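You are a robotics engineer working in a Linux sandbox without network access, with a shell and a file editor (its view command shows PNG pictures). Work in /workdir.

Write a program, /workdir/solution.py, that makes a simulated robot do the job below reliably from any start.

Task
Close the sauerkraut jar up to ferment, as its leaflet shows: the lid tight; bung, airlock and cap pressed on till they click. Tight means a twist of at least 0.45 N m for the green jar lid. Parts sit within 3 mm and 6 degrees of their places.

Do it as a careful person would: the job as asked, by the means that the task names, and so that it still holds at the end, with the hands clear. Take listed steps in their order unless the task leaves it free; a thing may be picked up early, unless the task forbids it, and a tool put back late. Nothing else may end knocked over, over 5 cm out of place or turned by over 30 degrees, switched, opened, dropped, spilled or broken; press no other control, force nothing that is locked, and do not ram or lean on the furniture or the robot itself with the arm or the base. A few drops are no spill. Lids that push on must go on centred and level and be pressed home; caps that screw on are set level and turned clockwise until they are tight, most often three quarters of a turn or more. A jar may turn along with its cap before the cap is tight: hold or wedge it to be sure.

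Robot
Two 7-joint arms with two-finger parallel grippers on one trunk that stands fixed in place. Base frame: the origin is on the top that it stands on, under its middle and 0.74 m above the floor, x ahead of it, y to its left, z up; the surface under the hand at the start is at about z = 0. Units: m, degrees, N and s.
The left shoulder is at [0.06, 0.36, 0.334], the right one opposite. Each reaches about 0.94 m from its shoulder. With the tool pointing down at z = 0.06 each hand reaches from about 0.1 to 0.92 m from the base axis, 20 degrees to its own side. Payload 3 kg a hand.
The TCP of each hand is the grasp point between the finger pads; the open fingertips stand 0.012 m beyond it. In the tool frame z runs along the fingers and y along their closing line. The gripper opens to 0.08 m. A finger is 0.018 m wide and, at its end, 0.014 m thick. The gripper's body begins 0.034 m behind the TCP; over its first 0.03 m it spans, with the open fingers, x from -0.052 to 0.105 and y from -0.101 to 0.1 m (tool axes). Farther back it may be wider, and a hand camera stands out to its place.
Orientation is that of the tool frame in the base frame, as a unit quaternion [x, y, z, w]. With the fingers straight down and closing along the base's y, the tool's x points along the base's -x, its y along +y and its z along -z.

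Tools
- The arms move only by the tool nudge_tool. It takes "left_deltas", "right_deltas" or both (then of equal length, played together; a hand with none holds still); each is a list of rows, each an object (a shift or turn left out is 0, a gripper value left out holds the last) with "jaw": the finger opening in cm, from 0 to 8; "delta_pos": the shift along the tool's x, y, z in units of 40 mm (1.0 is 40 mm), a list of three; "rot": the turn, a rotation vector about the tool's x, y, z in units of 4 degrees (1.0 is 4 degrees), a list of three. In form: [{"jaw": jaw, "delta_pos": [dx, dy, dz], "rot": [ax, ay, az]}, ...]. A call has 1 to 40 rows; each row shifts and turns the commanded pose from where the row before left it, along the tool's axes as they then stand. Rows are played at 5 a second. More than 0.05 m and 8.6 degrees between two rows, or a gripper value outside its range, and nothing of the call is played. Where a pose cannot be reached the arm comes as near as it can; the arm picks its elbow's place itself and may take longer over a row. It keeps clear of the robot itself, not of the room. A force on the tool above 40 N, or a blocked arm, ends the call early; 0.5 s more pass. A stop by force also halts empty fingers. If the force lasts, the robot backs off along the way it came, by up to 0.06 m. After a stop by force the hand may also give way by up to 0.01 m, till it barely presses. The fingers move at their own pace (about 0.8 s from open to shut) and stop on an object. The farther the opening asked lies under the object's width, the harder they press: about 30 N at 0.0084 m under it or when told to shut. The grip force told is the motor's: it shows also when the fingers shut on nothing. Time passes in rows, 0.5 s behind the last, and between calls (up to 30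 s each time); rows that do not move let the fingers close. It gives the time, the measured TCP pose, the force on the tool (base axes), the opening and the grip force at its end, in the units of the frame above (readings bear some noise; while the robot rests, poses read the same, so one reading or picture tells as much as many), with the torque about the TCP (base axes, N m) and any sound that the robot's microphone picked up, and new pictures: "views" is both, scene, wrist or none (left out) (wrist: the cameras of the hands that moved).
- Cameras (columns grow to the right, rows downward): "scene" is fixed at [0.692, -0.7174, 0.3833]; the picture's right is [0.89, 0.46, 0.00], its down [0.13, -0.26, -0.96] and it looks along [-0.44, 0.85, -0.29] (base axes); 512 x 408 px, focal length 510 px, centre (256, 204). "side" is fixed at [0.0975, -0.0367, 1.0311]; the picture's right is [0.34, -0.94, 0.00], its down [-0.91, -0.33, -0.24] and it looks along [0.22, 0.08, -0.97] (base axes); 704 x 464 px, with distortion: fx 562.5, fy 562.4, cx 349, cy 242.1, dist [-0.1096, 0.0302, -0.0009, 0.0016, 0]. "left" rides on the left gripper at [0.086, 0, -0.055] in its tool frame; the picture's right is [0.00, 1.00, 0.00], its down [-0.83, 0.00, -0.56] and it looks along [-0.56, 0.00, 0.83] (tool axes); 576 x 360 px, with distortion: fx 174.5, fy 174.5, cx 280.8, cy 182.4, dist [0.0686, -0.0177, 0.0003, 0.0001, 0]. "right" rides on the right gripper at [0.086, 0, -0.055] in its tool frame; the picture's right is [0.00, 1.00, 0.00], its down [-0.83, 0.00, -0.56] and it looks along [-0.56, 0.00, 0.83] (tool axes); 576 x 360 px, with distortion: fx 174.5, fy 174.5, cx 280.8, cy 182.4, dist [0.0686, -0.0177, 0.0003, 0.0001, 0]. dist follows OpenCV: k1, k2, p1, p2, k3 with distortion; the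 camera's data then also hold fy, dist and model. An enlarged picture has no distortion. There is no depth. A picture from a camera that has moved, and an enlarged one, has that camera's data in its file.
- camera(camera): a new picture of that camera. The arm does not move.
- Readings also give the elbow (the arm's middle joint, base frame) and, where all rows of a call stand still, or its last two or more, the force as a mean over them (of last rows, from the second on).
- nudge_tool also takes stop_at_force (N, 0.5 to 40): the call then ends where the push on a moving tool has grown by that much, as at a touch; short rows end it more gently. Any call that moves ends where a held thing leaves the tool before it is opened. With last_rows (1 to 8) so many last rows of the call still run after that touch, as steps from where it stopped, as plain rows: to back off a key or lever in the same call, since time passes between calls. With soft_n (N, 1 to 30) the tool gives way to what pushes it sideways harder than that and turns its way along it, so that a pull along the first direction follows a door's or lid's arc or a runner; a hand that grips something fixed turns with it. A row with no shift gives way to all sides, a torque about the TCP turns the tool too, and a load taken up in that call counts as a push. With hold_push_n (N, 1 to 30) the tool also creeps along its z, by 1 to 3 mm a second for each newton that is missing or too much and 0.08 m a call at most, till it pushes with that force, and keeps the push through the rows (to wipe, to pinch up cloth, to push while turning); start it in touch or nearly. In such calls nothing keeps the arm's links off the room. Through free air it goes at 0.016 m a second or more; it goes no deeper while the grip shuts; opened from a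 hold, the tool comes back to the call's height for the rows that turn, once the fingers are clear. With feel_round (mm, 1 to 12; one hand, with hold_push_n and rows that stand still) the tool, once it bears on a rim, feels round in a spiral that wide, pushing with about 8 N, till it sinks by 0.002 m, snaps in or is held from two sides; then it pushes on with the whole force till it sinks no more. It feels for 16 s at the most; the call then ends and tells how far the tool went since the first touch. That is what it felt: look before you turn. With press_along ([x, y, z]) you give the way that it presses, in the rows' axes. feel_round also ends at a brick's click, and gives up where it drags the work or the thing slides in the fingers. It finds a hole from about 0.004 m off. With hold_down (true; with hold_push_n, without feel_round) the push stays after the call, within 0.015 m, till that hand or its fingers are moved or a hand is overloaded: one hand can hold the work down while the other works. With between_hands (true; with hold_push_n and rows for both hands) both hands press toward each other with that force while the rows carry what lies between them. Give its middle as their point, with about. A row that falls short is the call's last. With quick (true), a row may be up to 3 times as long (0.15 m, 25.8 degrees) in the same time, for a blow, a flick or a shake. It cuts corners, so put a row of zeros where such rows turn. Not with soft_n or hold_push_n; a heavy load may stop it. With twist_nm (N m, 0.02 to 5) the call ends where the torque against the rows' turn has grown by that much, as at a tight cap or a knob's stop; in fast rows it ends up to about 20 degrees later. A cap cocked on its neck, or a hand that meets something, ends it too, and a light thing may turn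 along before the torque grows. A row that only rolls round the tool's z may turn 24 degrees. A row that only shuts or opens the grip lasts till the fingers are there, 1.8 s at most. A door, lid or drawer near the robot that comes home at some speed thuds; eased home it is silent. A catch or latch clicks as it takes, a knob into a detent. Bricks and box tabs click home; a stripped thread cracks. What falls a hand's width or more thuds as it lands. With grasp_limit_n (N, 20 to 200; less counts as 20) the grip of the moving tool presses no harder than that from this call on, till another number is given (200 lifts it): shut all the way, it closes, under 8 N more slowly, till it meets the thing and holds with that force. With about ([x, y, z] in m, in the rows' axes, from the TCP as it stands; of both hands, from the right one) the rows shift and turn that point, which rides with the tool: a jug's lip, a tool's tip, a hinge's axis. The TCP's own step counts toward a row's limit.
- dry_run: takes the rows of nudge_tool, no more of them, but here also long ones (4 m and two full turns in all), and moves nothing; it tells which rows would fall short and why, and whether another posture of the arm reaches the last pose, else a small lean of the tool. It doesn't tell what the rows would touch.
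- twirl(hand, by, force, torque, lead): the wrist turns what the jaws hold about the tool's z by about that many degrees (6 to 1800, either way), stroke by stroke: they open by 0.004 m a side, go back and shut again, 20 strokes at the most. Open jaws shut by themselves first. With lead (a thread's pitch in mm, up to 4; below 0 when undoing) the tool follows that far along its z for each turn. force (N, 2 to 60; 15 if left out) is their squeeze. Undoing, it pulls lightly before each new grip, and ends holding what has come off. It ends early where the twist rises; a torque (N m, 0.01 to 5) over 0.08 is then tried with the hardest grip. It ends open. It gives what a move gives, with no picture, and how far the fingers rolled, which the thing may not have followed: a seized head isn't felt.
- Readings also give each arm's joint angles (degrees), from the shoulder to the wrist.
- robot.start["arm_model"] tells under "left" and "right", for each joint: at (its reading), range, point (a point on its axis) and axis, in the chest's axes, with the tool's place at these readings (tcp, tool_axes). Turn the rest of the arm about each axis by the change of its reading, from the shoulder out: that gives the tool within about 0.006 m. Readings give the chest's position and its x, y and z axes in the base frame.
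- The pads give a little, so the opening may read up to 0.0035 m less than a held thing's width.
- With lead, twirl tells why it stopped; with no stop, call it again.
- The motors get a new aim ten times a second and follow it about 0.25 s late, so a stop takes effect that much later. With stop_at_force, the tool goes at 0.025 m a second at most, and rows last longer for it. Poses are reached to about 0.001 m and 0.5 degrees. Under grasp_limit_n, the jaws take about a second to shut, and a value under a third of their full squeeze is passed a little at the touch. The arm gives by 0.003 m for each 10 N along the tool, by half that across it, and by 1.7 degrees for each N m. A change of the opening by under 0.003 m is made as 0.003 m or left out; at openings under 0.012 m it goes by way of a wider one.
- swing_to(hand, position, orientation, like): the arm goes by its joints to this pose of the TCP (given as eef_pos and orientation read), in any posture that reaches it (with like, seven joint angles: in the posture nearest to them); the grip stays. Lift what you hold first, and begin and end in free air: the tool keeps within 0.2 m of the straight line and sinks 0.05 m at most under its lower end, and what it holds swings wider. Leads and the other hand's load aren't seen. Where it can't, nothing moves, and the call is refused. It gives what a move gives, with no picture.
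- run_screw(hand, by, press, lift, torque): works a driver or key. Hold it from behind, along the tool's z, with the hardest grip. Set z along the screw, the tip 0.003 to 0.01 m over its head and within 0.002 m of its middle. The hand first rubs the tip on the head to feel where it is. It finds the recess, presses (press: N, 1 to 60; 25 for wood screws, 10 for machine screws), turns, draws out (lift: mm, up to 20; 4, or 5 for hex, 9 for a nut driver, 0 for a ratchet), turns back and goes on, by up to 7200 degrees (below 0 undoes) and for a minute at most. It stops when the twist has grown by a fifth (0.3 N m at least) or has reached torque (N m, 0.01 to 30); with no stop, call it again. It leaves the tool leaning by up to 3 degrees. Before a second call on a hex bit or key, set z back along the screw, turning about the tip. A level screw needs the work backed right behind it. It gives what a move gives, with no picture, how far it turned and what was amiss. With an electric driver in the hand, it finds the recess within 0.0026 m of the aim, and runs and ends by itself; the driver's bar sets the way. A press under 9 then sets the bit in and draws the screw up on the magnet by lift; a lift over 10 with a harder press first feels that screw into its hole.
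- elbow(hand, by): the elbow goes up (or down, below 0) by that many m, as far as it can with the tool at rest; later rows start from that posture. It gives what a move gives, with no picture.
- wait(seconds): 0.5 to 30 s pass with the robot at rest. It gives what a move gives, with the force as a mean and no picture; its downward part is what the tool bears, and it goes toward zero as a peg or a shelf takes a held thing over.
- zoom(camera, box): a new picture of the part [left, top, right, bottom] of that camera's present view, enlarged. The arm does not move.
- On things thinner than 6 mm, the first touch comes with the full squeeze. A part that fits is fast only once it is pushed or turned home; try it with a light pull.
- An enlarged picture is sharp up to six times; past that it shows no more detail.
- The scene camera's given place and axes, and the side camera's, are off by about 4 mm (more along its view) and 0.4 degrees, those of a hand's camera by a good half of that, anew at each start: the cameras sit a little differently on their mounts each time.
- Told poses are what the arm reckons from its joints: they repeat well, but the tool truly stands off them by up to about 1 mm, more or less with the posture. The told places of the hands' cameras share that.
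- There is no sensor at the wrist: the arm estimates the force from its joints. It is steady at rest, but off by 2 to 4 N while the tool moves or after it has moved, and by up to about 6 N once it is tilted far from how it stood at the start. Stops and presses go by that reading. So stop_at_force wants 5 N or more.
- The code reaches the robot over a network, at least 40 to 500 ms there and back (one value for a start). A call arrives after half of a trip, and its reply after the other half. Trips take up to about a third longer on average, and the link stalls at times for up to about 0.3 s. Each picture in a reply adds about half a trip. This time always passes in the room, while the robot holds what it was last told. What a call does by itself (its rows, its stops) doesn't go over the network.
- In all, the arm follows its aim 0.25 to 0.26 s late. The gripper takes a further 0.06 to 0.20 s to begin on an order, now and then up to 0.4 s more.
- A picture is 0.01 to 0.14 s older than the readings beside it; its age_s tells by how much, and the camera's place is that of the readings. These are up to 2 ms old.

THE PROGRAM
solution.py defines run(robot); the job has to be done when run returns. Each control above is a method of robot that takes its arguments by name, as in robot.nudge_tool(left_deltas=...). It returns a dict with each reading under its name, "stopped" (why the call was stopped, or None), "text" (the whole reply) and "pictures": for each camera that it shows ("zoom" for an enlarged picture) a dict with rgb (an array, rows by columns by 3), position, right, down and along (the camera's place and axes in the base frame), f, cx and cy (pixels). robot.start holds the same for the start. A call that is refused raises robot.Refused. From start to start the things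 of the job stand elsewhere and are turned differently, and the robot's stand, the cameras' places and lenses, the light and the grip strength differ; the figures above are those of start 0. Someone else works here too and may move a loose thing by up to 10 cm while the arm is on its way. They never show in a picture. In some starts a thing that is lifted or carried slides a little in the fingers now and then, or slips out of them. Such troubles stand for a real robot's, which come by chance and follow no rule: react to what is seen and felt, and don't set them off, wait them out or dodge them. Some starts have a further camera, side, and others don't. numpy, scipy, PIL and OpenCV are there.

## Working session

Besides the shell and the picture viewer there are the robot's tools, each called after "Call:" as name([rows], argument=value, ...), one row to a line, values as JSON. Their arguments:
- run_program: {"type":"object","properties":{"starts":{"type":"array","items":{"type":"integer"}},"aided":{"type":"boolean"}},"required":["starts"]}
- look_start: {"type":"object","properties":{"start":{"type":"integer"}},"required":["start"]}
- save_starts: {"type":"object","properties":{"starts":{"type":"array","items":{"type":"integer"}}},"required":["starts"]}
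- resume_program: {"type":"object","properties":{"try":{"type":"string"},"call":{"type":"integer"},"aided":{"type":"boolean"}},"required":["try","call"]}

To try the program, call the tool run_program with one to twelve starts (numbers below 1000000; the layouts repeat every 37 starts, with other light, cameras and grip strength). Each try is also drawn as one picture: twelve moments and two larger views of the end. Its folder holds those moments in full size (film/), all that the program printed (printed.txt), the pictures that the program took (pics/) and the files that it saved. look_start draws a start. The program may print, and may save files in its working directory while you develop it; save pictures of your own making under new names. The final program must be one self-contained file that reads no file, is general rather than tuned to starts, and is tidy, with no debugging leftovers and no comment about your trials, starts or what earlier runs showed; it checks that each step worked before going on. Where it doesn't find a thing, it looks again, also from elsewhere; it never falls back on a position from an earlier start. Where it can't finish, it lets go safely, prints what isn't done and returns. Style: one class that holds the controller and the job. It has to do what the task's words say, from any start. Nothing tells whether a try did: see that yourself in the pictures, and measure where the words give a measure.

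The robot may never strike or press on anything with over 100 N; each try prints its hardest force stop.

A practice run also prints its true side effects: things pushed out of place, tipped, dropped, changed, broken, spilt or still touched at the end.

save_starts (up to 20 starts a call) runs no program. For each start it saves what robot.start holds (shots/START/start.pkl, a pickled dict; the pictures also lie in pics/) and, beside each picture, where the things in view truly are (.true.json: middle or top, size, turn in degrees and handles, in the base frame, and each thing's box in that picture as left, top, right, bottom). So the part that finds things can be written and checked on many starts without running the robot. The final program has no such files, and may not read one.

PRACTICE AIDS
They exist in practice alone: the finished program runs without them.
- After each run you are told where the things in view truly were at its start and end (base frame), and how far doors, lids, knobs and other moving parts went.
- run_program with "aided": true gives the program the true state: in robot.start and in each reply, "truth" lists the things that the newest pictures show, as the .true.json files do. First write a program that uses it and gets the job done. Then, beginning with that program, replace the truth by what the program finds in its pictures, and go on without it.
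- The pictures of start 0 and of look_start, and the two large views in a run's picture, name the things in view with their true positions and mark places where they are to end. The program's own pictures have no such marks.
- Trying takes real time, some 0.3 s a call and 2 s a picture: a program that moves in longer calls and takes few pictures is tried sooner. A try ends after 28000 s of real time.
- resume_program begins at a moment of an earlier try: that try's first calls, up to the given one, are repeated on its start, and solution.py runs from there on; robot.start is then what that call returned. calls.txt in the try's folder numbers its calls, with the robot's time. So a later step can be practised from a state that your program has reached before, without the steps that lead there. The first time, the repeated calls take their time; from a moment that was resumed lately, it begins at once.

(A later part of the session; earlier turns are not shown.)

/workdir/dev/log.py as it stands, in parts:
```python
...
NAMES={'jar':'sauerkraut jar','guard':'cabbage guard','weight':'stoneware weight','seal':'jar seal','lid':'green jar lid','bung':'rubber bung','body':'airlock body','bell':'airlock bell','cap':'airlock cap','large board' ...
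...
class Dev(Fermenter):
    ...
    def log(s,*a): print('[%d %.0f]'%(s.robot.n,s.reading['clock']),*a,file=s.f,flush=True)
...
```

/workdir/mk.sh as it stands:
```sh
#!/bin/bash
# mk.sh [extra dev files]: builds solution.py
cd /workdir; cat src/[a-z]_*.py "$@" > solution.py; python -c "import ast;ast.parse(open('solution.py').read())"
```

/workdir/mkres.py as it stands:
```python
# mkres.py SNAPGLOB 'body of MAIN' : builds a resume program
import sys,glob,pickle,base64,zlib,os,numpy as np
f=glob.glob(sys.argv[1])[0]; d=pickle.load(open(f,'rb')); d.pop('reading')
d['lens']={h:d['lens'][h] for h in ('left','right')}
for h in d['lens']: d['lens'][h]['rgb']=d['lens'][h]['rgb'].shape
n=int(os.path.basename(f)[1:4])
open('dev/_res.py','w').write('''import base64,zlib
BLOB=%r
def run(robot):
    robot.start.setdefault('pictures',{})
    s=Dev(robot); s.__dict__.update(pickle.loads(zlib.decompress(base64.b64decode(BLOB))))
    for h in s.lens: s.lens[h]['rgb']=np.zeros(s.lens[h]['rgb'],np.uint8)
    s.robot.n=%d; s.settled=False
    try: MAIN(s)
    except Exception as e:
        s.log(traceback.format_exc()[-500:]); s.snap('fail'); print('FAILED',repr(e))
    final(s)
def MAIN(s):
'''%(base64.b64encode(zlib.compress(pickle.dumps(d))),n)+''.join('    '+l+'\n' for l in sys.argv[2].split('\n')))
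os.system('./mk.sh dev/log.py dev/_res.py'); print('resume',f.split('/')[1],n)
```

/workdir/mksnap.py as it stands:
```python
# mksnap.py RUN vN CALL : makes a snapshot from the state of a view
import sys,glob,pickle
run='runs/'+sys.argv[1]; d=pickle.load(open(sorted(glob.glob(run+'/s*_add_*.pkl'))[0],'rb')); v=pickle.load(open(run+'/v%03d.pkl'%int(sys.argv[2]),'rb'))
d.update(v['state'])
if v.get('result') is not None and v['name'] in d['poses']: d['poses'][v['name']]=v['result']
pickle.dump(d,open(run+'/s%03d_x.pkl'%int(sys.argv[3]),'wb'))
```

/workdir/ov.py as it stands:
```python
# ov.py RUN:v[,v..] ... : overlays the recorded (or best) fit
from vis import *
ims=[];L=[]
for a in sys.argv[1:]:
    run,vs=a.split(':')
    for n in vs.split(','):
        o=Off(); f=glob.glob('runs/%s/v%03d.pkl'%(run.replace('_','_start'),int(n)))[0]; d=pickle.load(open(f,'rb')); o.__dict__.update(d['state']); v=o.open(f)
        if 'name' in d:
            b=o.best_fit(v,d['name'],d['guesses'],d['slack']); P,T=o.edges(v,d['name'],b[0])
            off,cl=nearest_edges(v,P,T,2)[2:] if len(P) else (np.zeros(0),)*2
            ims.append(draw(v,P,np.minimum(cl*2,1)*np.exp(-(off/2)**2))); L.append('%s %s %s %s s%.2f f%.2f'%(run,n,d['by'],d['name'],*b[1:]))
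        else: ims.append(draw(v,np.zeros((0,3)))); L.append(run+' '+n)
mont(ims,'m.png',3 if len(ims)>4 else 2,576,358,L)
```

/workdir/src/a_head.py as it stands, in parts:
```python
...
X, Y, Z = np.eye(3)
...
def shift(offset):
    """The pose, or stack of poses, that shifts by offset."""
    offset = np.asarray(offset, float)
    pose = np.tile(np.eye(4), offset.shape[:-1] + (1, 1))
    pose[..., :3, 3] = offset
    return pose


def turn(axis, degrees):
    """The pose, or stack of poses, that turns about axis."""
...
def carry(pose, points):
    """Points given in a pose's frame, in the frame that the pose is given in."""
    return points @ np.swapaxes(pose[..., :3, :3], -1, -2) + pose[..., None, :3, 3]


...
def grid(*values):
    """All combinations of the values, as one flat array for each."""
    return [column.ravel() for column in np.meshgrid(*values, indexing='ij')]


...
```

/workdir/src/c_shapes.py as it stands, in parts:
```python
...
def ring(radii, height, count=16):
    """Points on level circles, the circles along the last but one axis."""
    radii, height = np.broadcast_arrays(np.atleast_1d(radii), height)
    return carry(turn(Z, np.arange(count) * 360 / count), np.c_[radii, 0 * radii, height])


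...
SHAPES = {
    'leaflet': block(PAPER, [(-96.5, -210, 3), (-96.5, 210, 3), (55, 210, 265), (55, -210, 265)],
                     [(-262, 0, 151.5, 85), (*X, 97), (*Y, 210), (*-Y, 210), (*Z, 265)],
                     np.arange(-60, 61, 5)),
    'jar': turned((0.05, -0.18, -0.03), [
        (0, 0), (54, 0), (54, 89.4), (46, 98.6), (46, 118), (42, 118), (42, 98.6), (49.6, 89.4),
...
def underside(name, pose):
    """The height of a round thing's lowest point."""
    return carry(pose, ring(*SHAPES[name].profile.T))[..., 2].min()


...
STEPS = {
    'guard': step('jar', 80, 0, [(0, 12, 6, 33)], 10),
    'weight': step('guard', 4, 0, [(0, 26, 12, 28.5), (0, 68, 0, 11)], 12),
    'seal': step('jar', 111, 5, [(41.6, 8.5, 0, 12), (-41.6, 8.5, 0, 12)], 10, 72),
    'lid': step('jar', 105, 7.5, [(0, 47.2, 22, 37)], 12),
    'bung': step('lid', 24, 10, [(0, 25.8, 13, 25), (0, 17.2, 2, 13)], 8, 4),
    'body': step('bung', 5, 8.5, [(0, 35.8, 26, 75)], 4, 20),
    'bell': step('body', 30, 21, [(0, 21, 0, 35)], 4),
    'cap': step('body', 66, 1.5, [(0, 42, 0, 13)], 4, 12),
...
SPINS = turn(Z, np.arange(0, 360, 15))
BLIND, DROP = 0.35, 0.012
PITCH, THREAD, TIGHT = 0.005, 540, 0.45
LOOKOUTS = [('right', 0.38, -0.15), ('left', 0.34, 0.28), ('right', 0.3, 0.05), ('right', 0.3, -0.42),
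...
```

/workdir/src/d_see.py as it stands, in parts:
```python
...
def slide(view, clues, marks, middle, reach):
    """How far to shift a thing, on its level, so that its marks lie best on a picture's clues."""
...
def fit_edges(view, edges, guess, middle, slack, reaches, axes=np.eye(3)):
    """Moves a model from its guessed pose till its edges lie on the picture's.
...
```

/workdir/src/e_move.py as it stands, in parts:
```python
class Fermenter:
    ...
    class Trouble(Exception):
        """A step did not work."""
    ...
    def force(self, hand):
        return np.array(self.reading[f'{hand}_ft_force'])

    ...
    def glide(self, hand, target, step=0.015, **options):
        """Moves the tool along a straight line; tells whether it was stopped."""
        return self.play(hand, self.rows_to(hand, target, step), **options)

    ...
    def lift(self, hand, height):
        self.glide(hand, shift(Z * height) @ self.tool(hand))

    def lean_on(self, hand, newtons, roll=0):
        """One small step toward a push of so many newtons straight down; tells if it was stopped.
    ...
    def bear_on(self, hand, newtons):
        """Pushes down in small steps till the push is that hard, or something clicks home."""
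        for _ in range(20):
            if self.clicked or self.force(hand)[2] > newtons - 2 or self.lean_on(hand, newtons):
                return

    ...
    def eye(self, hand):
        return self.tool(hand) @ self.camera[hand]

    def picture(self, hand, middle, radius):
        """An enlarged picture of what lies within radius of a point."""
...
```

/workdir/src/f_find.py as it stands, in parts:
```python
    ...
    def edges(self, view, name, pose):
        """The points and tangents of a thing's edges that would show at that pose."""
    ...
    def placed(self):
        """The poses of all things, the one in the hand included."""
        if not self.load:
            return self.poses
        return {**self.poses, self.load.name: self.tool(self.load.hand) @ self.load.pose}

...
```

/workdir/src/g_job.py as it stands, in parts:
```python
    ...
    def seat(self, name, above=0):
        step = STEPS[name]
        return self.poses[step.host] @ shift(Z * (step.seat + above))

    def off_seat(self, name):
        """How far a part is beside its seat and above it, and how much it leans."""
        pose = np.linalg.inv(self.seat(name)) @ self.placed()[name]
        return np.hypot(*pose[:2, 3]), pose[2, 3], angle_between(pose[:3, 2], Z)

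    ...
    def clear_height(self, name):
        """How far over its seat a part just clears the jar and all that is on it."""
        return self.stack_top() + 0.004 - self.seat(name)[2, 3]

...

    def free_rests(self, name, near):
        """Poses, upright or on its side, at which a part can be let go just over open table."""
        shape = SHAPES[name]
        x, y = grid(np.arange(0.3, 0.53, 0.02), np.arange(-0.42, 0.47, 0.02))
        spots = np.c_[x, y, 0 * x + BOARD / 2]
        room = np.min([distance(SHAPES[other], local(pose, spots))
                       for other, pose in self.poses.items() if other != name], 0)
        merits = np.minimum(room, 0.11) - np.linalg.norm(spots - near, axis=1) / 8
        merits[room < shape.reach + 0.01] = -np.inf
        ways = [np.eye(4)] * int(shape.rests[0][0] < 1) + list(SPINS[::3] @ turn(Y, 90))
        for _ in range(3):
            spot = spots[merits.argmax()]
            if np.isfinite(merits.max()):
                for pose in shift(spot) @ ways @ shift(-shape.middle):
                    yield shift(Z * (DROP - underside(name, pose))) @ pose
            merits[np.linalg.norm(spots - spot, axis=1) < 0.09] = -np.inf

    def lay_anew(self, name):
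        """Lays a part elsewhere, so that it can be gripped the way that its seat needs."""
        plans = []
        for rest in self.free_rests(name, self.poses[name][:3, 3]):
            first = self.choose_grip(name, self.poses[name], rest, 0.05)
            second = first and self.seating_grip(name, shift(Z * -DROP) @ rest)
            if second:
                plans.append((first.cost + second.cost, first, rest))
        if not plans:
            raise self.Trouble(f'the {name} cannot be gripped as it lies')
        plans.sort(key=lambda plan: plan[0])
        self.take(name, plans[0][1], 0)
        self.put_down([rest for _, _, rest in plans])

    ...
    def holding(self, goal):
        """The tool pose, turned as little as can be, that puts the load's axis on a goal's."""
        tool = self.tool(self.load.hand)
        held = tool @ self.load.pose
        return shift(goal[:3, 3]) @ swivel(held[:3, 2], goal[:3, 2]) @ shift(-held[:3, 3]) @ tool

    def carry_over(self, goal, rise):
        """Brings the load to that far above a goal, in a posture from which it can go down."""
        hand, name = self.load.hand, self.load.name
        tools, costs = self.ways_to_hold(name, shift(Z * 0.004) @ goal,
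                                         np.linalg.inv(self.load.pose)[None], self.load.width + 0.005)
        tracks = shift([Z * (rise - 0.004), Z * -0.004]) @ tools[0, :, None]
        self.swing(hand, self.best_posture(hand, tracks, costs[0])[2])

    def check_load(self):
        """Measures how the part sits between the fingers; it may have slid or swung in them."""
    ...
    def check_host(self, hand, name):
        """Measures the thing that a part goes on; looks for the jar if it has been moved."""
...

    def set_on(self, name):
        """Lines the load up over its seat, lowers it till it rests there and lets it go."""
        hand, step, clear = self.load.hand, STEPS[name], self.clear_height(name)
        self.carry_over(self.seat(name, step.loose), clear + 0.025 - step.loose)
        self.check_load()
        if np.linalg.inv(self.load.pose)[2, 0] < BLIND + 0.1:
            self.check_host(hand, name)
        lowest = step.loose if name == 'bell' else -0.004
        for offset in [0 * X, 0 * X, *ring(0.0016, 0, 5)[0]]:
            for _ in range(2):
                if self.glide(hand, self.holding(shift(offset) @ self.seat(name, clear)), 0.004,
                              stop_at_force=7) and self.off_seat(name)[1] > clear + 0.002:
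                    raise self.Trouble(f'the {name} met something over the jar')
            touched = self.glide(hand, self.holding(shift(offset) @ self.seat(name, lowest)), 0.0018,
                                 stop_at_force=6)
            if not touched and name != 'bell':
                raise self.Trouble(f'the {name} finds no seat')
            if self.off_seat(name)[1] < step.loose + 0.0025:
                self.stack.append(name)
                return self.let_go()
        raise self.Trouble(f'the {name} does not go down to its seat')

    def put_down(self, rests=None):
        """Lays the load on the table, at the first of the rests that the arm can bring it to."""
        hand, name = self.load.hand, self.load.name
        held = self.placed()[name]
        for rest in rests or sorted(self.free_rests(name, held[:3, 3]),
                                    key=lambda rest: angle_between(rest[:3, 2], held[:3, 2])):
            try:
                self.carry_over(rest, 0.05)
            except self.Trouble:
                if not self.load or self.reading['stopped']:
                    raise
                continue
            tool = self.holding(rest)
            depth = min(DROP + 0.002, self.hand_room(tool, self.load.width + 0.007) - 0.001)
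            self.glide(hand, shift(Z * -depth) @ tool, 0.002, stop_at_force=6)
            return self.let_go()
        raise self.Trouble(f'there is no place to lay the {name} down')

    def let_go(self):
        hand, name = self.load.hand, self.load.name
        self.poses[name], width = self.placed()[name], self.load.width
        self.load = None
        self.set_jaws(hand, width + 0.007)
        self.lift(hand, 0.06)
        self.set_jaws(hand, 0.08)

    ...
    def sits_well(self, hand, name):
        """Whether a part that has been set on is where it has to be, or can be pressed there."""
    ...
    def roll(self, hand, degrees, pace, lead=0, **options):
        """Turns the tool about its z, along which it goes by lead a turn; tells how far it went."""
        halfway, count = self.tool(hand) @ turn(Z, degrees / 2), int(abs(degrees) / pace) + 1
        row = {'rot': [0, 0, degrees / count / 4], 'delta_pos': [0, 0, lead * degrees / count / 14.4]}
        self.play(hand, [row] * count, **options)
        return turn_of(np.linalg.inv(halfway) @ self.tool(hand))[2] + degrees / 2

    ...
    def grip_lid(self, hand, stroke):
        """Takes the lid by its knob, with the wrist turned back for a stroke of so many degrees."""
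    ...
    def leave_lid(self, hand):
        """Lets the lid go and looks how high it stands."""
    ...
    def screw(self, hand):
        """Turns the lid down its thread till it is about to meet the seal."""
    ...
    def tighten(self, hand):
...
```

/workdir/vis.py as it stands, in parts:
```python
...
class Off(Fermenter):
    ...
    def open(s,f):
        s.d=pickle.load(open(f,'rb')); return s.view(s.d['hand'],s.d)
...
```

```bash
cd /workdir; python - <<'E'
def sub(f,a,b):
    s=open('src/'+f).read(); assert s.count(a)==1,(f,a,s.count(a)); open('src/'+f,'w').write(s.replace(a,b))
sub('c_shapes.py',"BLIND, DROP = 0.35, 0.012\n","BLIND, DROP = 0.35, 0.015\n")
sub('g_job.py','''    def free_rests(self, name, near):
        """Poses, upright or on its side, at which a part can be let go just over open table."""
        shape = SHAPES[name]
''','''    def free_rests(self, name):
        """Poses at which a part can be let go just over open table, to stand or to lie.

        One that stands on its head need only be turned till it falls onto its side."""
        shape, now = SHAPES[name], self.placed()[name]
''')
sub('g_job.py',"np.linalg.norm(spots - near, axis=1) / 8","np.linalg.norm(spots - now[:3, 3], axis=1) / 8")
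sub('g_job.py',"""        ways = [np.eye(4)] * int(shape.rests[0][0] < 1) + list(SPINS[::3] @ turn(Y, 90))
""","""        ways = list(SPINS[::3] @ turn(Y, 105 if now[2, 2] < -0.9 else 90))
        ways += [np.eye(4)] * int(shape.rests[0][0] < 1)
""")
sub('g_job.py',"self.free_rests(name, self.poses[name][:3, 3]):","self.free_rests(name):")
sub('g_job.py',"self.free_rests(name, held[:3, 3]),","self.free_rests(name),")
sub('g_job.py',"""            self.glide(hand, shift(Z * -depth) @ tool, 0.002, stop_at_force=6)
            return self.let_go()
""","""            self.glide(hand, shift(Z * -depth) @ tool, 0.002, stop_at_force=6)
            self.let_go()
            self.poses[name][2, 3] -= underside(name, self.poses[name])
            return
""")
E
./lg 052_start2 200 | sed -n '/144 205. ===/,/171 241/p'; sed -n '156,166p' runs/052_start2/calls.txt; ls runs/052_start2/s*
```

```text
[144 205] === add lid
[148 210] v46 inspect lid OK sup 0.90 fill 0.68 at [352.7 304.6  27.7] tilt 0.1 err [ 0.7 -0.4 -0.3] 0 1.0s
[148 210] take lid left tcp [-0.   0.  36.5] tilt 30 open 0.0592 [  24.9   -5.4  -24.6  162.1   31.5   45.5 -152. ]
[151 216] v47 take lid OK sup 0.84 fill 0.63 at [352.3 304.9  27.7] tilt 0.1 err [ 0.3 -0.1 -0.3] 0 0.1s
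[156 225] held 0.0463 27.6
[160 228] v48 check_load lid OK sup 0.88 fill 0.60 at [250.   63.2 170. ] tilt 0.2 err [-0.   0.2  0. ] 0 0.4s
[160 228]   in hand moved [ 1.1 -0.2  0.5] [-0.  -0.2  0. ]
[161 228] v49 check_host jar OK sup 0.76 fill 0.60 at [250.2  63.2  59.4] tilt 0.2 err [0.2 0.2 0.4] 0 0.1s
[164 232] !! MOVED guard [0.251, 0.063, 0.097] 0 -> [0.251, 0.059, 0.097] 0
[164 232] !! MOVED weight [0.251, 0.064, 0.098] 0 -> [0.251, 0.058, 0.098] 0
[164 232] !! MOVED body [0.26, -0.01, 0.018] 90 -> [0.259, -0.023, 0.018] 90
[164 232] !! GUARD [ 2. -3.]
[164 235]     left {'stop_at_force': 6} stopped in row 10  F F [ 2.  -2.6  0.4] T [0.17, -0.06, -0.03] at [249.4  62.  149.6]
[164 235] * let go [0.9 6.7 0.1]
[170 241] v50 check_host jar OK sup 0.81 fill 0.60 at [249.5  62.   59.8] tilt 0.2 err [0.5 0.  0.8] 0 0.1s
[171 241] v51 seen_on_seat lid OK sup 0.88 fill 0.60 at [249.4  62.1 131.4] tilt 0.1 err [0.4 0.1 0.4] 0 0.2s
156 224.7 s nudge_tool
157 226.0 s swing_to
158 227.4 s swing_to
159 228.5 s wait
160 228.6 s zoom
161 229.3 s zoom
162 231.3 s nudge_tool
163 232.2 s nudge_tool
164 234.9 s nudge_tool
165 235.9 s nudge_tool
166 237.5 s nudge_tool
runs/052_start2/s031_add_guard.pkl
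runs/052_start2/s036_take_guard.pkl
runs/052_start2/s058_add_weight.pkl
runs/052_start2/s061_take_weight.pkl
runs/052_start2/s087_add_seal.pkl
runs/052_start2/s092_take_seal.pkl
runs/052_start2/s096_add_seal.pkl
runs/052_start2/s107_take_seal.pkl
runs/052_start2/s144_add_lid.pkl
runs/052_start2/s148_take_lid.pkl
runs/052_start2/s238_add_bung.pkl
runs/052_start2/s243_take_bung.pkl
runs/052_start2/s277_add_body.pkl
runs/052_start2/s281_take_body.pkl
runs/052_start2/s285_add_body.pkl
runs/052_start2/s289_take_body.pkl
runs/052_start2/s325_add_bell.pkl
runs/052_start2/s328_take_bell.pkl
runs/052_start2/s353_add_cap.pkl
runs/052_start2/s359_take_cap.pkl
runs/052_start2/solution.py
runs/052_start2/swings.txt
```

```bash
cd /workdir; python mksnap.py 052_start2 49 163; cat > /tmp/m.txt <<'E'
hand,name='left','lid'
def tr():
    T=s.robot.truth; return [np.int32(np.round(np.array(T[NAMES[k]]['centre'])*1000)).tolist() for k in ('jar','guard','weight','lid')]
s.glide(hand,s.holding(s.seat(name,0.0075+0.007)),0.002)
for h in np.arange(0.0075+0.006,0.0075-0.0026,-0.0005):
    s.glide(hand,s.holding(s.seat(name,h)),0.002)
    s.log('* %.1f'%(h*1000),np.array(s.off_seat(name))*[1000,1000,1],s.force(hand),s.reading[hand+'_torque'],tr())
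E
python mkres.py 'runs/052_start2/s163_x.pkl' "$(cat /tmp/m.txt)"
```

```text
resume 052_start2 163
```

Call:
resume_program(try="052_start2", call=163, aided=true)

```text
start 2: the program ran to its end; ended at 249 s after 20 calls; force stops 0; side effects: kraut lid is still touched; picture: runs/053_start2/film.png
truly, at the start (base frame, m): sauerkraut jar middle [0.249, 0.063, 0.059], turned 72.0 degrees; cabbage guard middle [0.239, 0.399, 0.027], turned 2.0 degrees; stoneware weight middle [0.224, 0.225, 0.024], turned -111.0 degrees; jar seal middle [0.433, 0.446, 0.011], turned 152.0 degrees; airlock bell middle [0.294, -0.155, 0.027], turned 8.0 degrees; green jar lid middle [0.352, 0.305, 0.028], turned 97.0 degrees; rubber bung middle [0.399, -0.061, 0.013], turned 127.0 degrees; airlock body middle [0.26, -0.01, 0.018], turned 85.0 degrees; airlock cap middle [0.239, -0.221, 0.016], turned -138.0 degrees; fermenting jar leaflet middle [0.58, 0.029, 0.133], turned -92.0 degrees
truly, at the end (base frame, m): sauerkraut jar middle [0.249, 0.063, 0.059], turned 72.0 degrees; cabbage guard middle [0.25, 0.063, 0.097], turned -79.0 degrees; stoneware weight middle [0.251, 0.063, 0.098], turned -112.0 degrees; jar seal middle [0.249, 0.063, 0.117], turned 70.0 degrees; airlock bell middle [0.294, -0.155, 0.027], turned 8.0 degrees; green jar lid middle [0.249, 0.063, 0.131], turned 49.0 degrees; rubber bung middle [0.399, -0.061, 0.013], turned 127.0 degrees; airlock body middle [0.26, -0.01, 0.018], turned 85.0 degrees; airlock cap middle [0.239, -0.221, 0.016], turned -138.0 degrees; airlock board middle [0.297, -0.148, 0.017], turned -91.0 degrees; jar parts board middle [0.333, 0.294, 0.005], turned -88.0 degrees; fermenting jar leaflet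 middle [0.58, 0.029, 0.133], turned -92.0 degrees
```

```bash
cd /workdir; ./lg 053 200
```

```text
/workdir/runs/053_start2
[165 234] * 13.5 [ 0.3 13.3  0.2] [ 1.9 -0.2  0. ] [0.05, 0.0, -0.03] [[250, 63, 59], [251, 63, 97], [251, 64, 98], [249, 63, 138]]
[166 235] * 13.0 [ 0.3 13.3  0.1] [ 1.8 -0.3  0.2] [0.07, -0.01, -0.05] [[250, 63, 59], [251, 63, 97], [251, 64, 98], [249, 63, 138]]
[167 236] * 12.5 [ 0.4 11.9  0.1] [1.9 0.2 0.9] [0.17, 0.0, -0.01] [[250, 63, 59], [251, 63, 97], [251, 64, 98], [249, 63, 136]]
[168 237] * 12.0 [ 1.  11.8  0.4] [1.2 0.  0.3] [0.04, -0.06, -0.01] [[250, 63, 59], [251, 63, 97], [251, 64, 98], [250, 63, 136]]
[169 238] * 11.5 [ 0.4 11.4  0.1] [2.2 0.1 0. ] [0.05, 0.16, -0.08] [[250, 63, 59], [251, 63, 97], [251, 64, 98], [249, 63, 136]]
[170 238] * 11.0 [ 0.3 11.4  0.1] [2.2 0.4 0.1] [0.01, 0.16, -0.07] [[250, 63, 59], [251, 63, 97], [251, 64, 98], [249, 63, 136]]
[171 239] * 10.5 [ 1.1 10.3  0.2] [ 1.8 -0.2  0. ] [0.05, 0.08, -0.07] [[250, 63, 59], [251, 63, 97], [251, 64, 98], [249, 64, 135]]
[172 240] * 10.0 [ 0.6 10.1  0.1] [ 1.9  0.5 -0.7] [-0.05, 0.14, -0.02] [[250, 63, 59], [251, 63, 97], [251, 64, 98], [250, 62, 134]]
[173 241] * 9.5 [0.5 9.9 0.1] [ 1.8  0.6 -0.6] [-0.06, 0.14, -0.01] [[250, 63, 59], [251, 63, 97], [251, 64, 98], [249, 62, 134]]
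[174 242] * 9.0 [1.1 8.6 0.2] [ 0.9 -0.1 -0.2] [-0.1, -0.02, -0.03] [[250, 63, 59], [251, 63, 97], [251, 64, 98], [250, 63, 133]]
[175 243] * 8.5 [0.2 8.9 0.7] [3.2 0.7 0.1] [-0.13, -0.12, -0.08] [[250, 63, 59], [251, 63, 97], [251, 64, 98], [249, 63, 133]]
[176 244] * 8.0 [0.6 6.6 0.2] [ 4.3  0.4 -2.3] [0.01, -0.19, -0.06] [[249, 63, 59], [250, 63, 97], [250, 63, 98], [249, 63, 131]]
[177 244] * 7.5 [0.5 8.  0.4] [ 0.2  1.4 -0.8] [-0.04, -0.06, -0.08] [[249, 63, 59], [250, 63, 97], [250, 63, 98], [249, 63, 132]]
[178 245] * 7.0 [0.4 7.4 0.3] [1.6 0.7 0.1] [-0.04, 0.0, 0.0] [[249, 63, 59], [250, 63, 97], [250, 63, 98], [249, 63, 131]]
[179 246] * 6.5 [0.2 6.9 0.3] [-2.7  0.6  4.2] [0.03, -0.11, -0.07] [[249, 63, 59], [250, 63, 97], [250, 63, 98], [249, 63, 131]]
[180 247] * 6.0 [0.2 7.  0.2] [-2.4  3.   3.9] [-0.02, 0.12, -0.02] [[249, 63, 59], [250, 63, 97], [250, 63, 98], [249, 63, 131]]
[181 248] * 5.5 [0.1 6.9 0.1] [-5.3  1.7 10.6] [0.03, 0.13, -0.06] [[249, 63, 59], [250, 63, 97], [250, 63, 98], [249, 63, 131]]
[182 248] * 5.0 [0.1 6.9 0.1] [-6.3  4.6 18.3] [0.07, 0.14, -0.1] [[249, 63, 59], [250, 63, 97], [250, 63, 98], [249, 63, 131]]
[183 248] FINAL guard [ 1  0 97] t0 weight [ 1  0 98] t0 seal [  0   0 117] t0 lid [  0   0 131] t0 bung [ 150 -124   13] t0 body [ 11 -73  18] t90 bell [  45 -218   27] t0 cap [ -10 -284   16] t0
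```

```bash
cd /workdir; python - <<'E'
s=open('src/g_job.py').read()
a=s.index("    def set_on("); b=s.index("    def put_down(")
s=s[:a]+'''    def set_on(self, name):
        """Lines the load up over its seat, lowers it and lets it go.

        A push fit is lowered till it rests on its seat. Any other part is let go a hair above,
        since a bump would make what lies in the jar slide."""
        hand, step, clear = self.load.hand, STEPS[name], self.clear_height(name)
        lowest = -0.004 if step.press_jaws else step.loose + 0.0018
        self.carry_over(self.seat(name, step.loose), clear + 0.025 - step.loose)
        for offset in [0 * X, 0 * X, *ring(0.0013, 0, 4)[:, 0]]:
            self.check_load()
            if np.linalg.inv(self.load.pose)[2, 0] < BLIND + 0.1:
                self.check_host(hand, name)
            for _ in range(2):
                if self.glide(hand, self.holding(shift(offset) @ self.seat(name, clear)), 0.004,
                              stop_at_force=7) and self.off_seat(name)[1] > clear + 0.002:
                    raise self.Trouble(f'the {name} met something over the jar')
            touched = self.glide(hand, self.holding(shift(offset) @ self.seat(name, lowest)), 0.0018,
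                                 stop_at_force=6)
            if step.press_jaws and not touched:
                raise self.Trouble(f'the {name} finds no seat')
            if not touched or self.off_seat(name)[1] < step.loose + 0.0028:
                self.stack.append(name)
                return self.let_go()
            self.glide(hand, self.holding(self.seat(name, clear + 0.025)), 0.006)
        raise self.Trouble(f'the {name} does not go down to its seat')

'''+s[b:]
s=s.replace("'bell': step('body', 30, 21,","'bell': step('body', 30, 21,")
open('src/g_job.py','w').write(s)
s=open('src/c_shapes.py').read()
s=s.replace("'bell': step('body', 30, 21,","'bell': step('body', 30, 19,")
open('src/c_shapes.py','w').write(s)
s=open('dev/log.py').read()
s=s.replace("    def lay_anew(","""    def peek(s,hand):
        tool=s.tool(hand); top=s.poses['lid'][:3,3]+0.037*Z
        s.glide(hand,shift(top+0.075*Z-s.eye(hand)[:3,3]+0.03*Z)@tool); s.glide(hand,shift(top+0.075*Z-s.eye(hand)[:3,3])@s.tool(hand),0.008)
        v=s.picture(hand,top-0.02*Z,0.014); g=s.poses['jar']@shift(Z*.08)
        lid,sup0=fit_edges(v,lambda p:s.edges(v,'lid',p),s.poses['lid'],Z*.03,np.array([.002,.002,.001,.2,.2,.2]),(14,7,3)); old=s.poses['lid']; s.poses['lid']=lid
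        p,sup=max((fit_edges(v,lambda p:s.edges(v,'guard',p),shift(o)@g,Z*.033,np.array([.004,.004,.0005,.2,.2,.2]),(14,7,3)) for o in np.transpose(grid([-.002,0,.002],[-.002,0,.002],[0]))),key=lambda r:r[1].mean())
        s.poses['lid']=old; T=s.robot.truth
        s.log('* PEEK v%d'%v.n,(carry(p,Z[None]*.033)[0]-carry(lid,Z[None]*.03)[0])[:2]*1000,'%.2f %.2f'%(sup.mean(),sup0.mean()),T and np.subtract(T[NAMES['guard']]['centre'],T[NAMES['jar']]['centre'])[:2]*1000)
        s.lift(hand,0.03); s.glide(hand,tool)
    def lay_anew(""")
open('dev/log.py','w').write(s)
E
cat > /tmp/m.txt <<'E'
hand,name='left','lid'
s.glide(hand,s.holding(s.seat(name,0.0075+0.0018)),0.0018,stop_at_force=6)
s.stack.append(name); s.let_go()
s.sits_well(hand,name); s.peek(hand)
old=s.leave_lid
def ll(h):
    r=old(h); s.peek(h); return r
s.leave_lid=ll
s.screw(hand); s.tighten(hand)
E
python mkres.py 'runs/052_start2/s163_x.pkl' "$(cat /tmp/m.txt)"
```

```text
resume 052_start2 163
```

Call:
resume_program(try="052_start2", call=163, aided=true)

```text
start 2: the program ran to its end; ended at 367 s after 107 calls; force stops 0; side effects: none; picture: runs/054_start2/film.png
truly, at the start (base frame, m): sauerkraut jar middle [0.249, 0.063, 0.059], turned 72.0 degrees; cabbage guard middle [0.239, 0.399, 0.027], turned 2.0 degrees; stoneware weight middle [0.224, 0.225, 0.024], turned -111.0 degrees; jar seal middle [0.433, 0.446, 0.011], turned 152.0 degrees; airlock bell middle [0.294, -0.155, 0.027], turned 8.0 degrees; green jar lid middle [0.352, 0.305, 0.028], turned 97.0 degrees; rubber bung middle [0.399, -0.061, 0.013], turned 127.0 degrees; airlock body middle [0.26, -0.01, 0.018], turned 85.0 degrees; airlock cap middle [0.239, -0.221, 0.016], turned -138.0 degrees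; fermenting jar leaflet middle [0.58, 0.029, 0.133], turned -92.0 degrees
truly, at the end (base frame, m): sauerkraut jar middle [0.249, 0.062, 0.059], turned 69.0 degrees; cabbage guard middle [0.251, 0.063, 0.097], turned -82.0 degrees; stoneware weight middle [0.252, 0.063, 0.098], turned -115.0 degrees; jar seal middle [0.249, 0.062, 0.117], turned 67.0 degrees; airlock bell middle [0.294, -0.155, 0.027], turned 8.0 degrees; green jar lid middle [0.249, 0.062, 0.123], turned -131.0 degrees; rubber bung middle [0.399, -0.061, 0.013], turned 127.0 degrees; airlock body middle [0.26, -0.012, 0.018], turned 85.0 degrees; airlock cap middle [0.239, -0.221, 0.016], turned -138.0 degrees; airlock board middle [0.297, -0.148, 0.017], turned -91.0 degrees; jar parts board middle [0.333, 0.294, 0.005], turned -88.0 degrees; fermenting jar leaflet middle [0.58, 0.029, 0.133], turned -92.0 degrees
```

```bash
cd /workdir; ./lg 054 200 | grep -v " v[0-9]* [cs]"; python ov.py 054_2:$(grep -o "PEEK v[0-9]*" runs/054_start2/log.txt | sed 's/PEEK v//' | paste -sd,)
```

```text
/workdir/runs/054_start2
[164 234] * let go [0.3 9.4 0.2]
[171 241] * off seat lid True [0.1 7.2 0.1]
[175 246] * PEEK v2 [ 1.5 -0.4] 0.88 0.98 [1. 0.]
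[178 249] * grip lid 540 jar 72 rel 15
[185 265] !! GUARD [2. 0.]
[190 270] * off seat lid True [0.1 3.4 0.2]
[194 275] * PEEK v5 [ 2.  -0.1] 0.83 0.98 [2. 0.]
[197 278] * grip lid 272 jar 72 rel 282
[209 300] * off seat lid True [ 0.2 -0.5  0.4]
[213 305] * PEEK v8 [2.4 0.5] 0.97 0.97 [2. 1.]
[216 308] * grip lid 10 jar 70 rel 183
[228 321] * off seat lid True [ 0.2 -0.8  0.2]
[232 326] * PEEK v11 [2.3 0.6] 0.84 0.94 [2. 1.]
[235 330] * grip lid 0 jar 70 rel 193
[256 352] * TWIST True 9 8/24/1 21/25/1 37/25/1 43/25/0 49/22/1 37/25/0 49/26/1 62/23/1 72/26/0 z 139.3 jar 70 rel 200
[263 359] * off seat lid True [ 0.1 -1.1  0.2]
[267 364] * PEEK v14 [2.3 0.5] 0.92 0.98 [2. 1.]
[270 367] FINAL guard [ 2  1 97] t0 weight [ 3  1 98] t0 seal [  0   0 117] t0 lid [  0   0 123] t0 bung [ 150 -123   13] t0 body [ 11 -74  18] t90 bell [  45 -217   27] t0 cap [ -10 -283   16] t0
```

View /workdir/m.png

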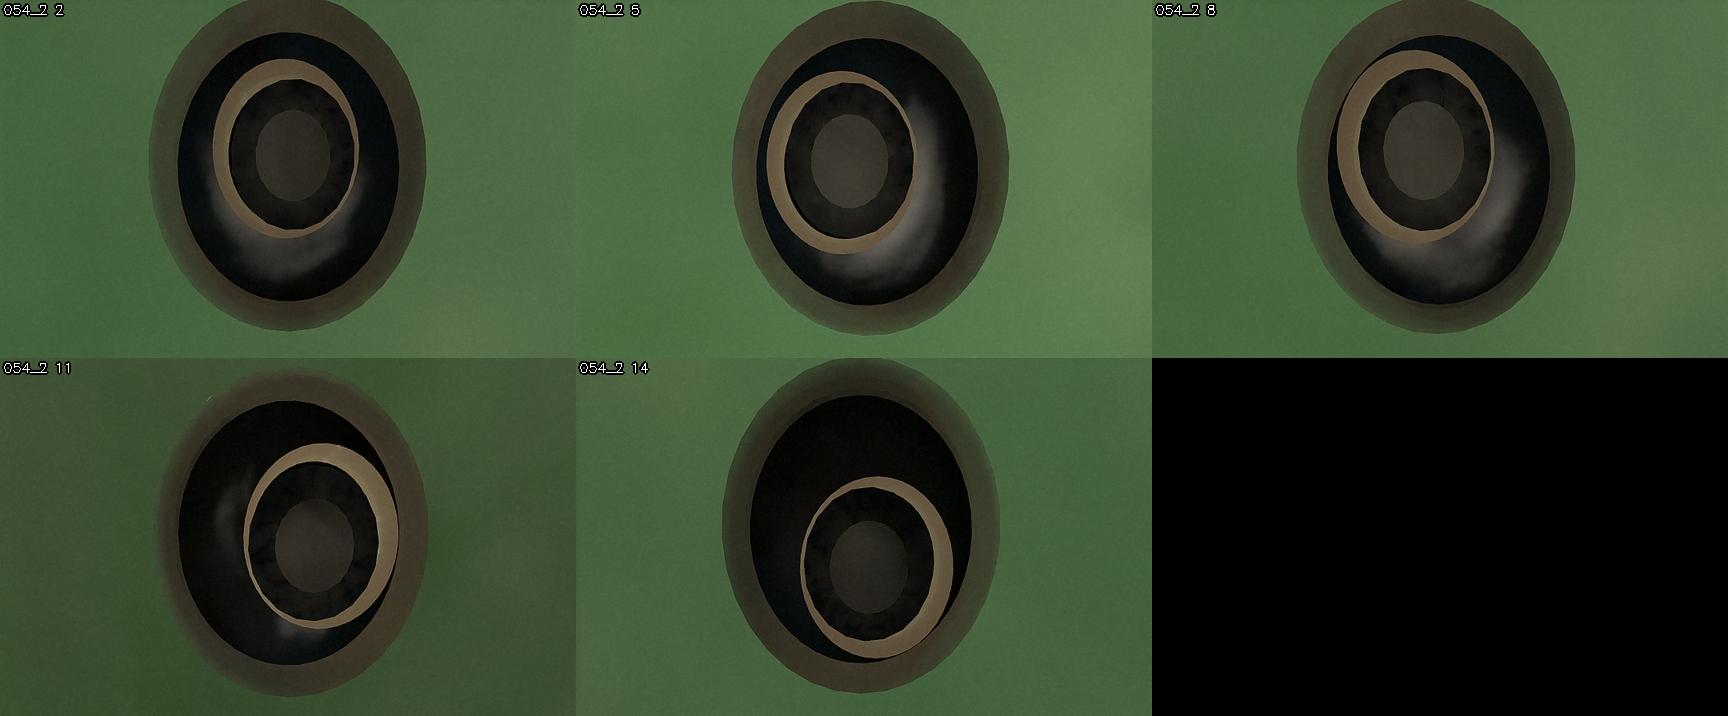

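```bash
cd /workdir; cat > /tmp/m.txt <<'E'
hand,name='left','lid'
s.glide(hand,s.holding(s.seat(name,0.0075+0.0018)),0.0018,stop_at_force=6)
s.stack.append(name); s.let_go()
s.sits_well(hand,name); s.peek(hand)
for push,pace in ((15,16),(0,8),(22,16),(8,16),(15,10)):
    s.grip_lid(hand,105); F=[]
    if push:
        s.bear_on(hand,push)
        for _ in range(104//pace):
            s.lean_on(hand,push,pace); F.append('%d/%d/%d'%(s.reading[hand+'_torque'][2]*100,s.force(hand)[2],np.hypot(*s.force(hand)[:2])))
        s.glide(hand, shift(Z * s.force(hand)[2] * 0.00025) @ s.tool(hand), 0.003)
    else: s.roll(hand,104,pace,PITCH,twist_nm=0.6)
    s.log('* variant',push,pace,*F); s.leave_lid(hand); s.peek(hand)
s.thread_left=0; s.tighten(hand); s.peek(hand)
E
python mkres.py 'runs/052_start2/s163_x.pkl' "$(cat /tmp/m.txt)"
```

```text
resume 052_start2 163
```

Call:
resume_program(try="052_start2", call=163, aided=true)

```text
start 2: the program ran to its end; ended at 494 s after 239 calls; force stops 1, the hardest at 42 N; side effects: none; picture: runs/055_start2/film.png
truly, at the start (base frame, m): sauerkraut jar middle [0.249, 0.063, 0.059], turned 72.0 degrees; cabbage guard middle [0.239, 0.399, 0.027], turned 2.0 degrees; stoneware weight middle [0.224, 0.225, 0.024], turned -111.0 degrees; jar seal middle [0.433, 0.446, 0.011], turned 152.0 degrees; airlock bell middle [0.294, -0.155, 0.027], turned 8.0 degrees; green jar lid middle [0.352, 0.305, 0.028], turned 97.0 degrees; rubber bung middle [0.399, -0.061, 0.013], turned 127.0 degrees; airlock body middle [0.26, -0.01, 0.018], turned 85.0 degrees; airlock cap middle [0.239, -0.221, 0.016], turned -138.0 degrees; fermenting jar leaflet middle [0.58, 0.029, 0.133], turned -92.0 degrees
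truly, at the end (base frame, m): sauerkraut jar middle [0.249, 0.064, 0.059], turned 68.0 degrees; cabbage guard middle [0.25, 0.063, 0.097], turned -83.0 degrees; stoneware weight middle [0.251, 0.064, 0.098], turned -116.0 degrees; jar seal middle [0.249, 0.064, 0.117], turned 67.0 degrees; airlock bell middle [0.294, -0.155, 0.027], turned 8.0 degrees; green jar lid middle [0.249, 0.064, 0.123], turned -133.0 degrees; rubber bung middle [0.399, -0.061, 0.013], turned 127.0 degrees; airlock body middle [0.26, -0.01, 0.018], turned 85.0 degrees; airlock cap middle [0.239, -0.221, 0.016], turned -138.0 degrees; airlock board middle [0.297, -0.148, 0.017], turned -91.0 degrees; jar parts board middle [0.333, 0.294, 0.005], turned -88.0 degrees; fermenting jar leaflet middle [0.58, 0.029, 0.133], turned -92.0 degrees
```

```bash
cd /workdir; ./lg 055 200 | grep -v " v[0-9]* [cs]"
```

```text
/workdir/runs/055_start2
[164 234] * let go [0.3 9.4 0.2]
[171 241] * off seat lid True [0.2 7.3 0.1]
[175 246] * PEEK v2 [ 1.5 -0.4] 0.84 0.98 [1. 0.]
[178 249] * grip lid 540 jar 72 rel 15
[195 268] !! GUARD [2. 0.]
[195 269] * variant 15 16 6/14/2 10/14/3 6/10/5 4/15/1 10/12/4 4/13/3
[201 274] * off seat lid True [0.2 5.7 0.3]
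[205 279] * PEEK v5 [ 1.5 -0.3] 0.86 0.98 [1. 0.]
[208 282] * grip lid 540 jar 72 rel 109
[214 293] * variant 0 8
[220 298] * off seat lid True [0.2 4.2 0.4]
[224 303] * PEEK v8 [ 2.  -0.1] 0.82 0.93 [2. 0.]
[227 306] * grip lid 540 jar 71 rel 212
[244 326] * variant 22 16 10/17/2 1/18/1 15/18/1 0/18/1 -1/21/1 1/19/2
[250 331] * off seat lid True [0.1 2.6 0.3]
[254 336] * PEEK v11 [ 1.8 -0.3] 0.81 0.96 [2. 0.]
[257 340] * grip lid 540 jar 71 rel 309
[270 355] * variant 8 16 3/5/1 14/6/3 18/6/4 0/4/2 -4/6/1 12/5/1
[276 360] * off seat lid True [0.1 0.9 0.2]
[280 365] * PEEK v14 [ 1.9 -0.2] 0.79 0.93 [2. 0.]
[283 368] * grip lid 540 jar 71 rel 44
[301 388] * variant 15 10 0/13/1 -5/13/2 6/11/2 12/14/1 13/15/3 -8/11/0 4/14/0 -1/9/3 -10/14/0 2/14/2
[307 393] * off seat lid True [ 0.2 -0.5  0.2]
[311 398] * PEEK v17 [ 1.9 -0.2] 0.86 0.90 [ 2. -1.]
[314 402] * grip lid 0 jar 71 rel 145
[355 447]     left {} stopped in row 2  hand): the force on the tool passed its limit a F [ 1.2 -0.8 -0.1] T [0.01, 0.42, 0.06] at [249.7  63.6 139.5]
[356 447] * TWIST False 30 3/25/0 12/24/0 -1/24/0 -5/32/3 3/29/1 -10/17/3 5/26/1 -2/24/1 -4/32/4 10/19/2 8/17/5 0/23/3 z 139.5 jar 71 rel 191
[363 452] * off seat lid True [ 0.1 -0.9  0.2]
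[364 452] * grip lid 0 jar 71 rel 191
[388 478] * TWIST True 14 24/24/0 23/28/1 13/30/1 36/25/1 38/29/1 49/28/1 52/25/0 38/26/0 58/26/0 63/26/0 63/26/0 69/30/1 z 139.3 jar 69 rel 200
[395 485] * off seat lid True [ 0.1 -1.   0.2]
[399 490] * PEEK v22 [ 1.8 -0.3] 0.73 0.98 [ 1. -1.]
[402 494] FINAL guard [ 1 -1 97] t0 weight [ 2  0 98] t0 seal [  0   0 117] t0 lid [  0   0 123] t0 bung [ 150 -125   13] t0 body [ 11 -74  18] t90 bell [  45 -219   27] t0 cap [ -10 -285   16] t0
```

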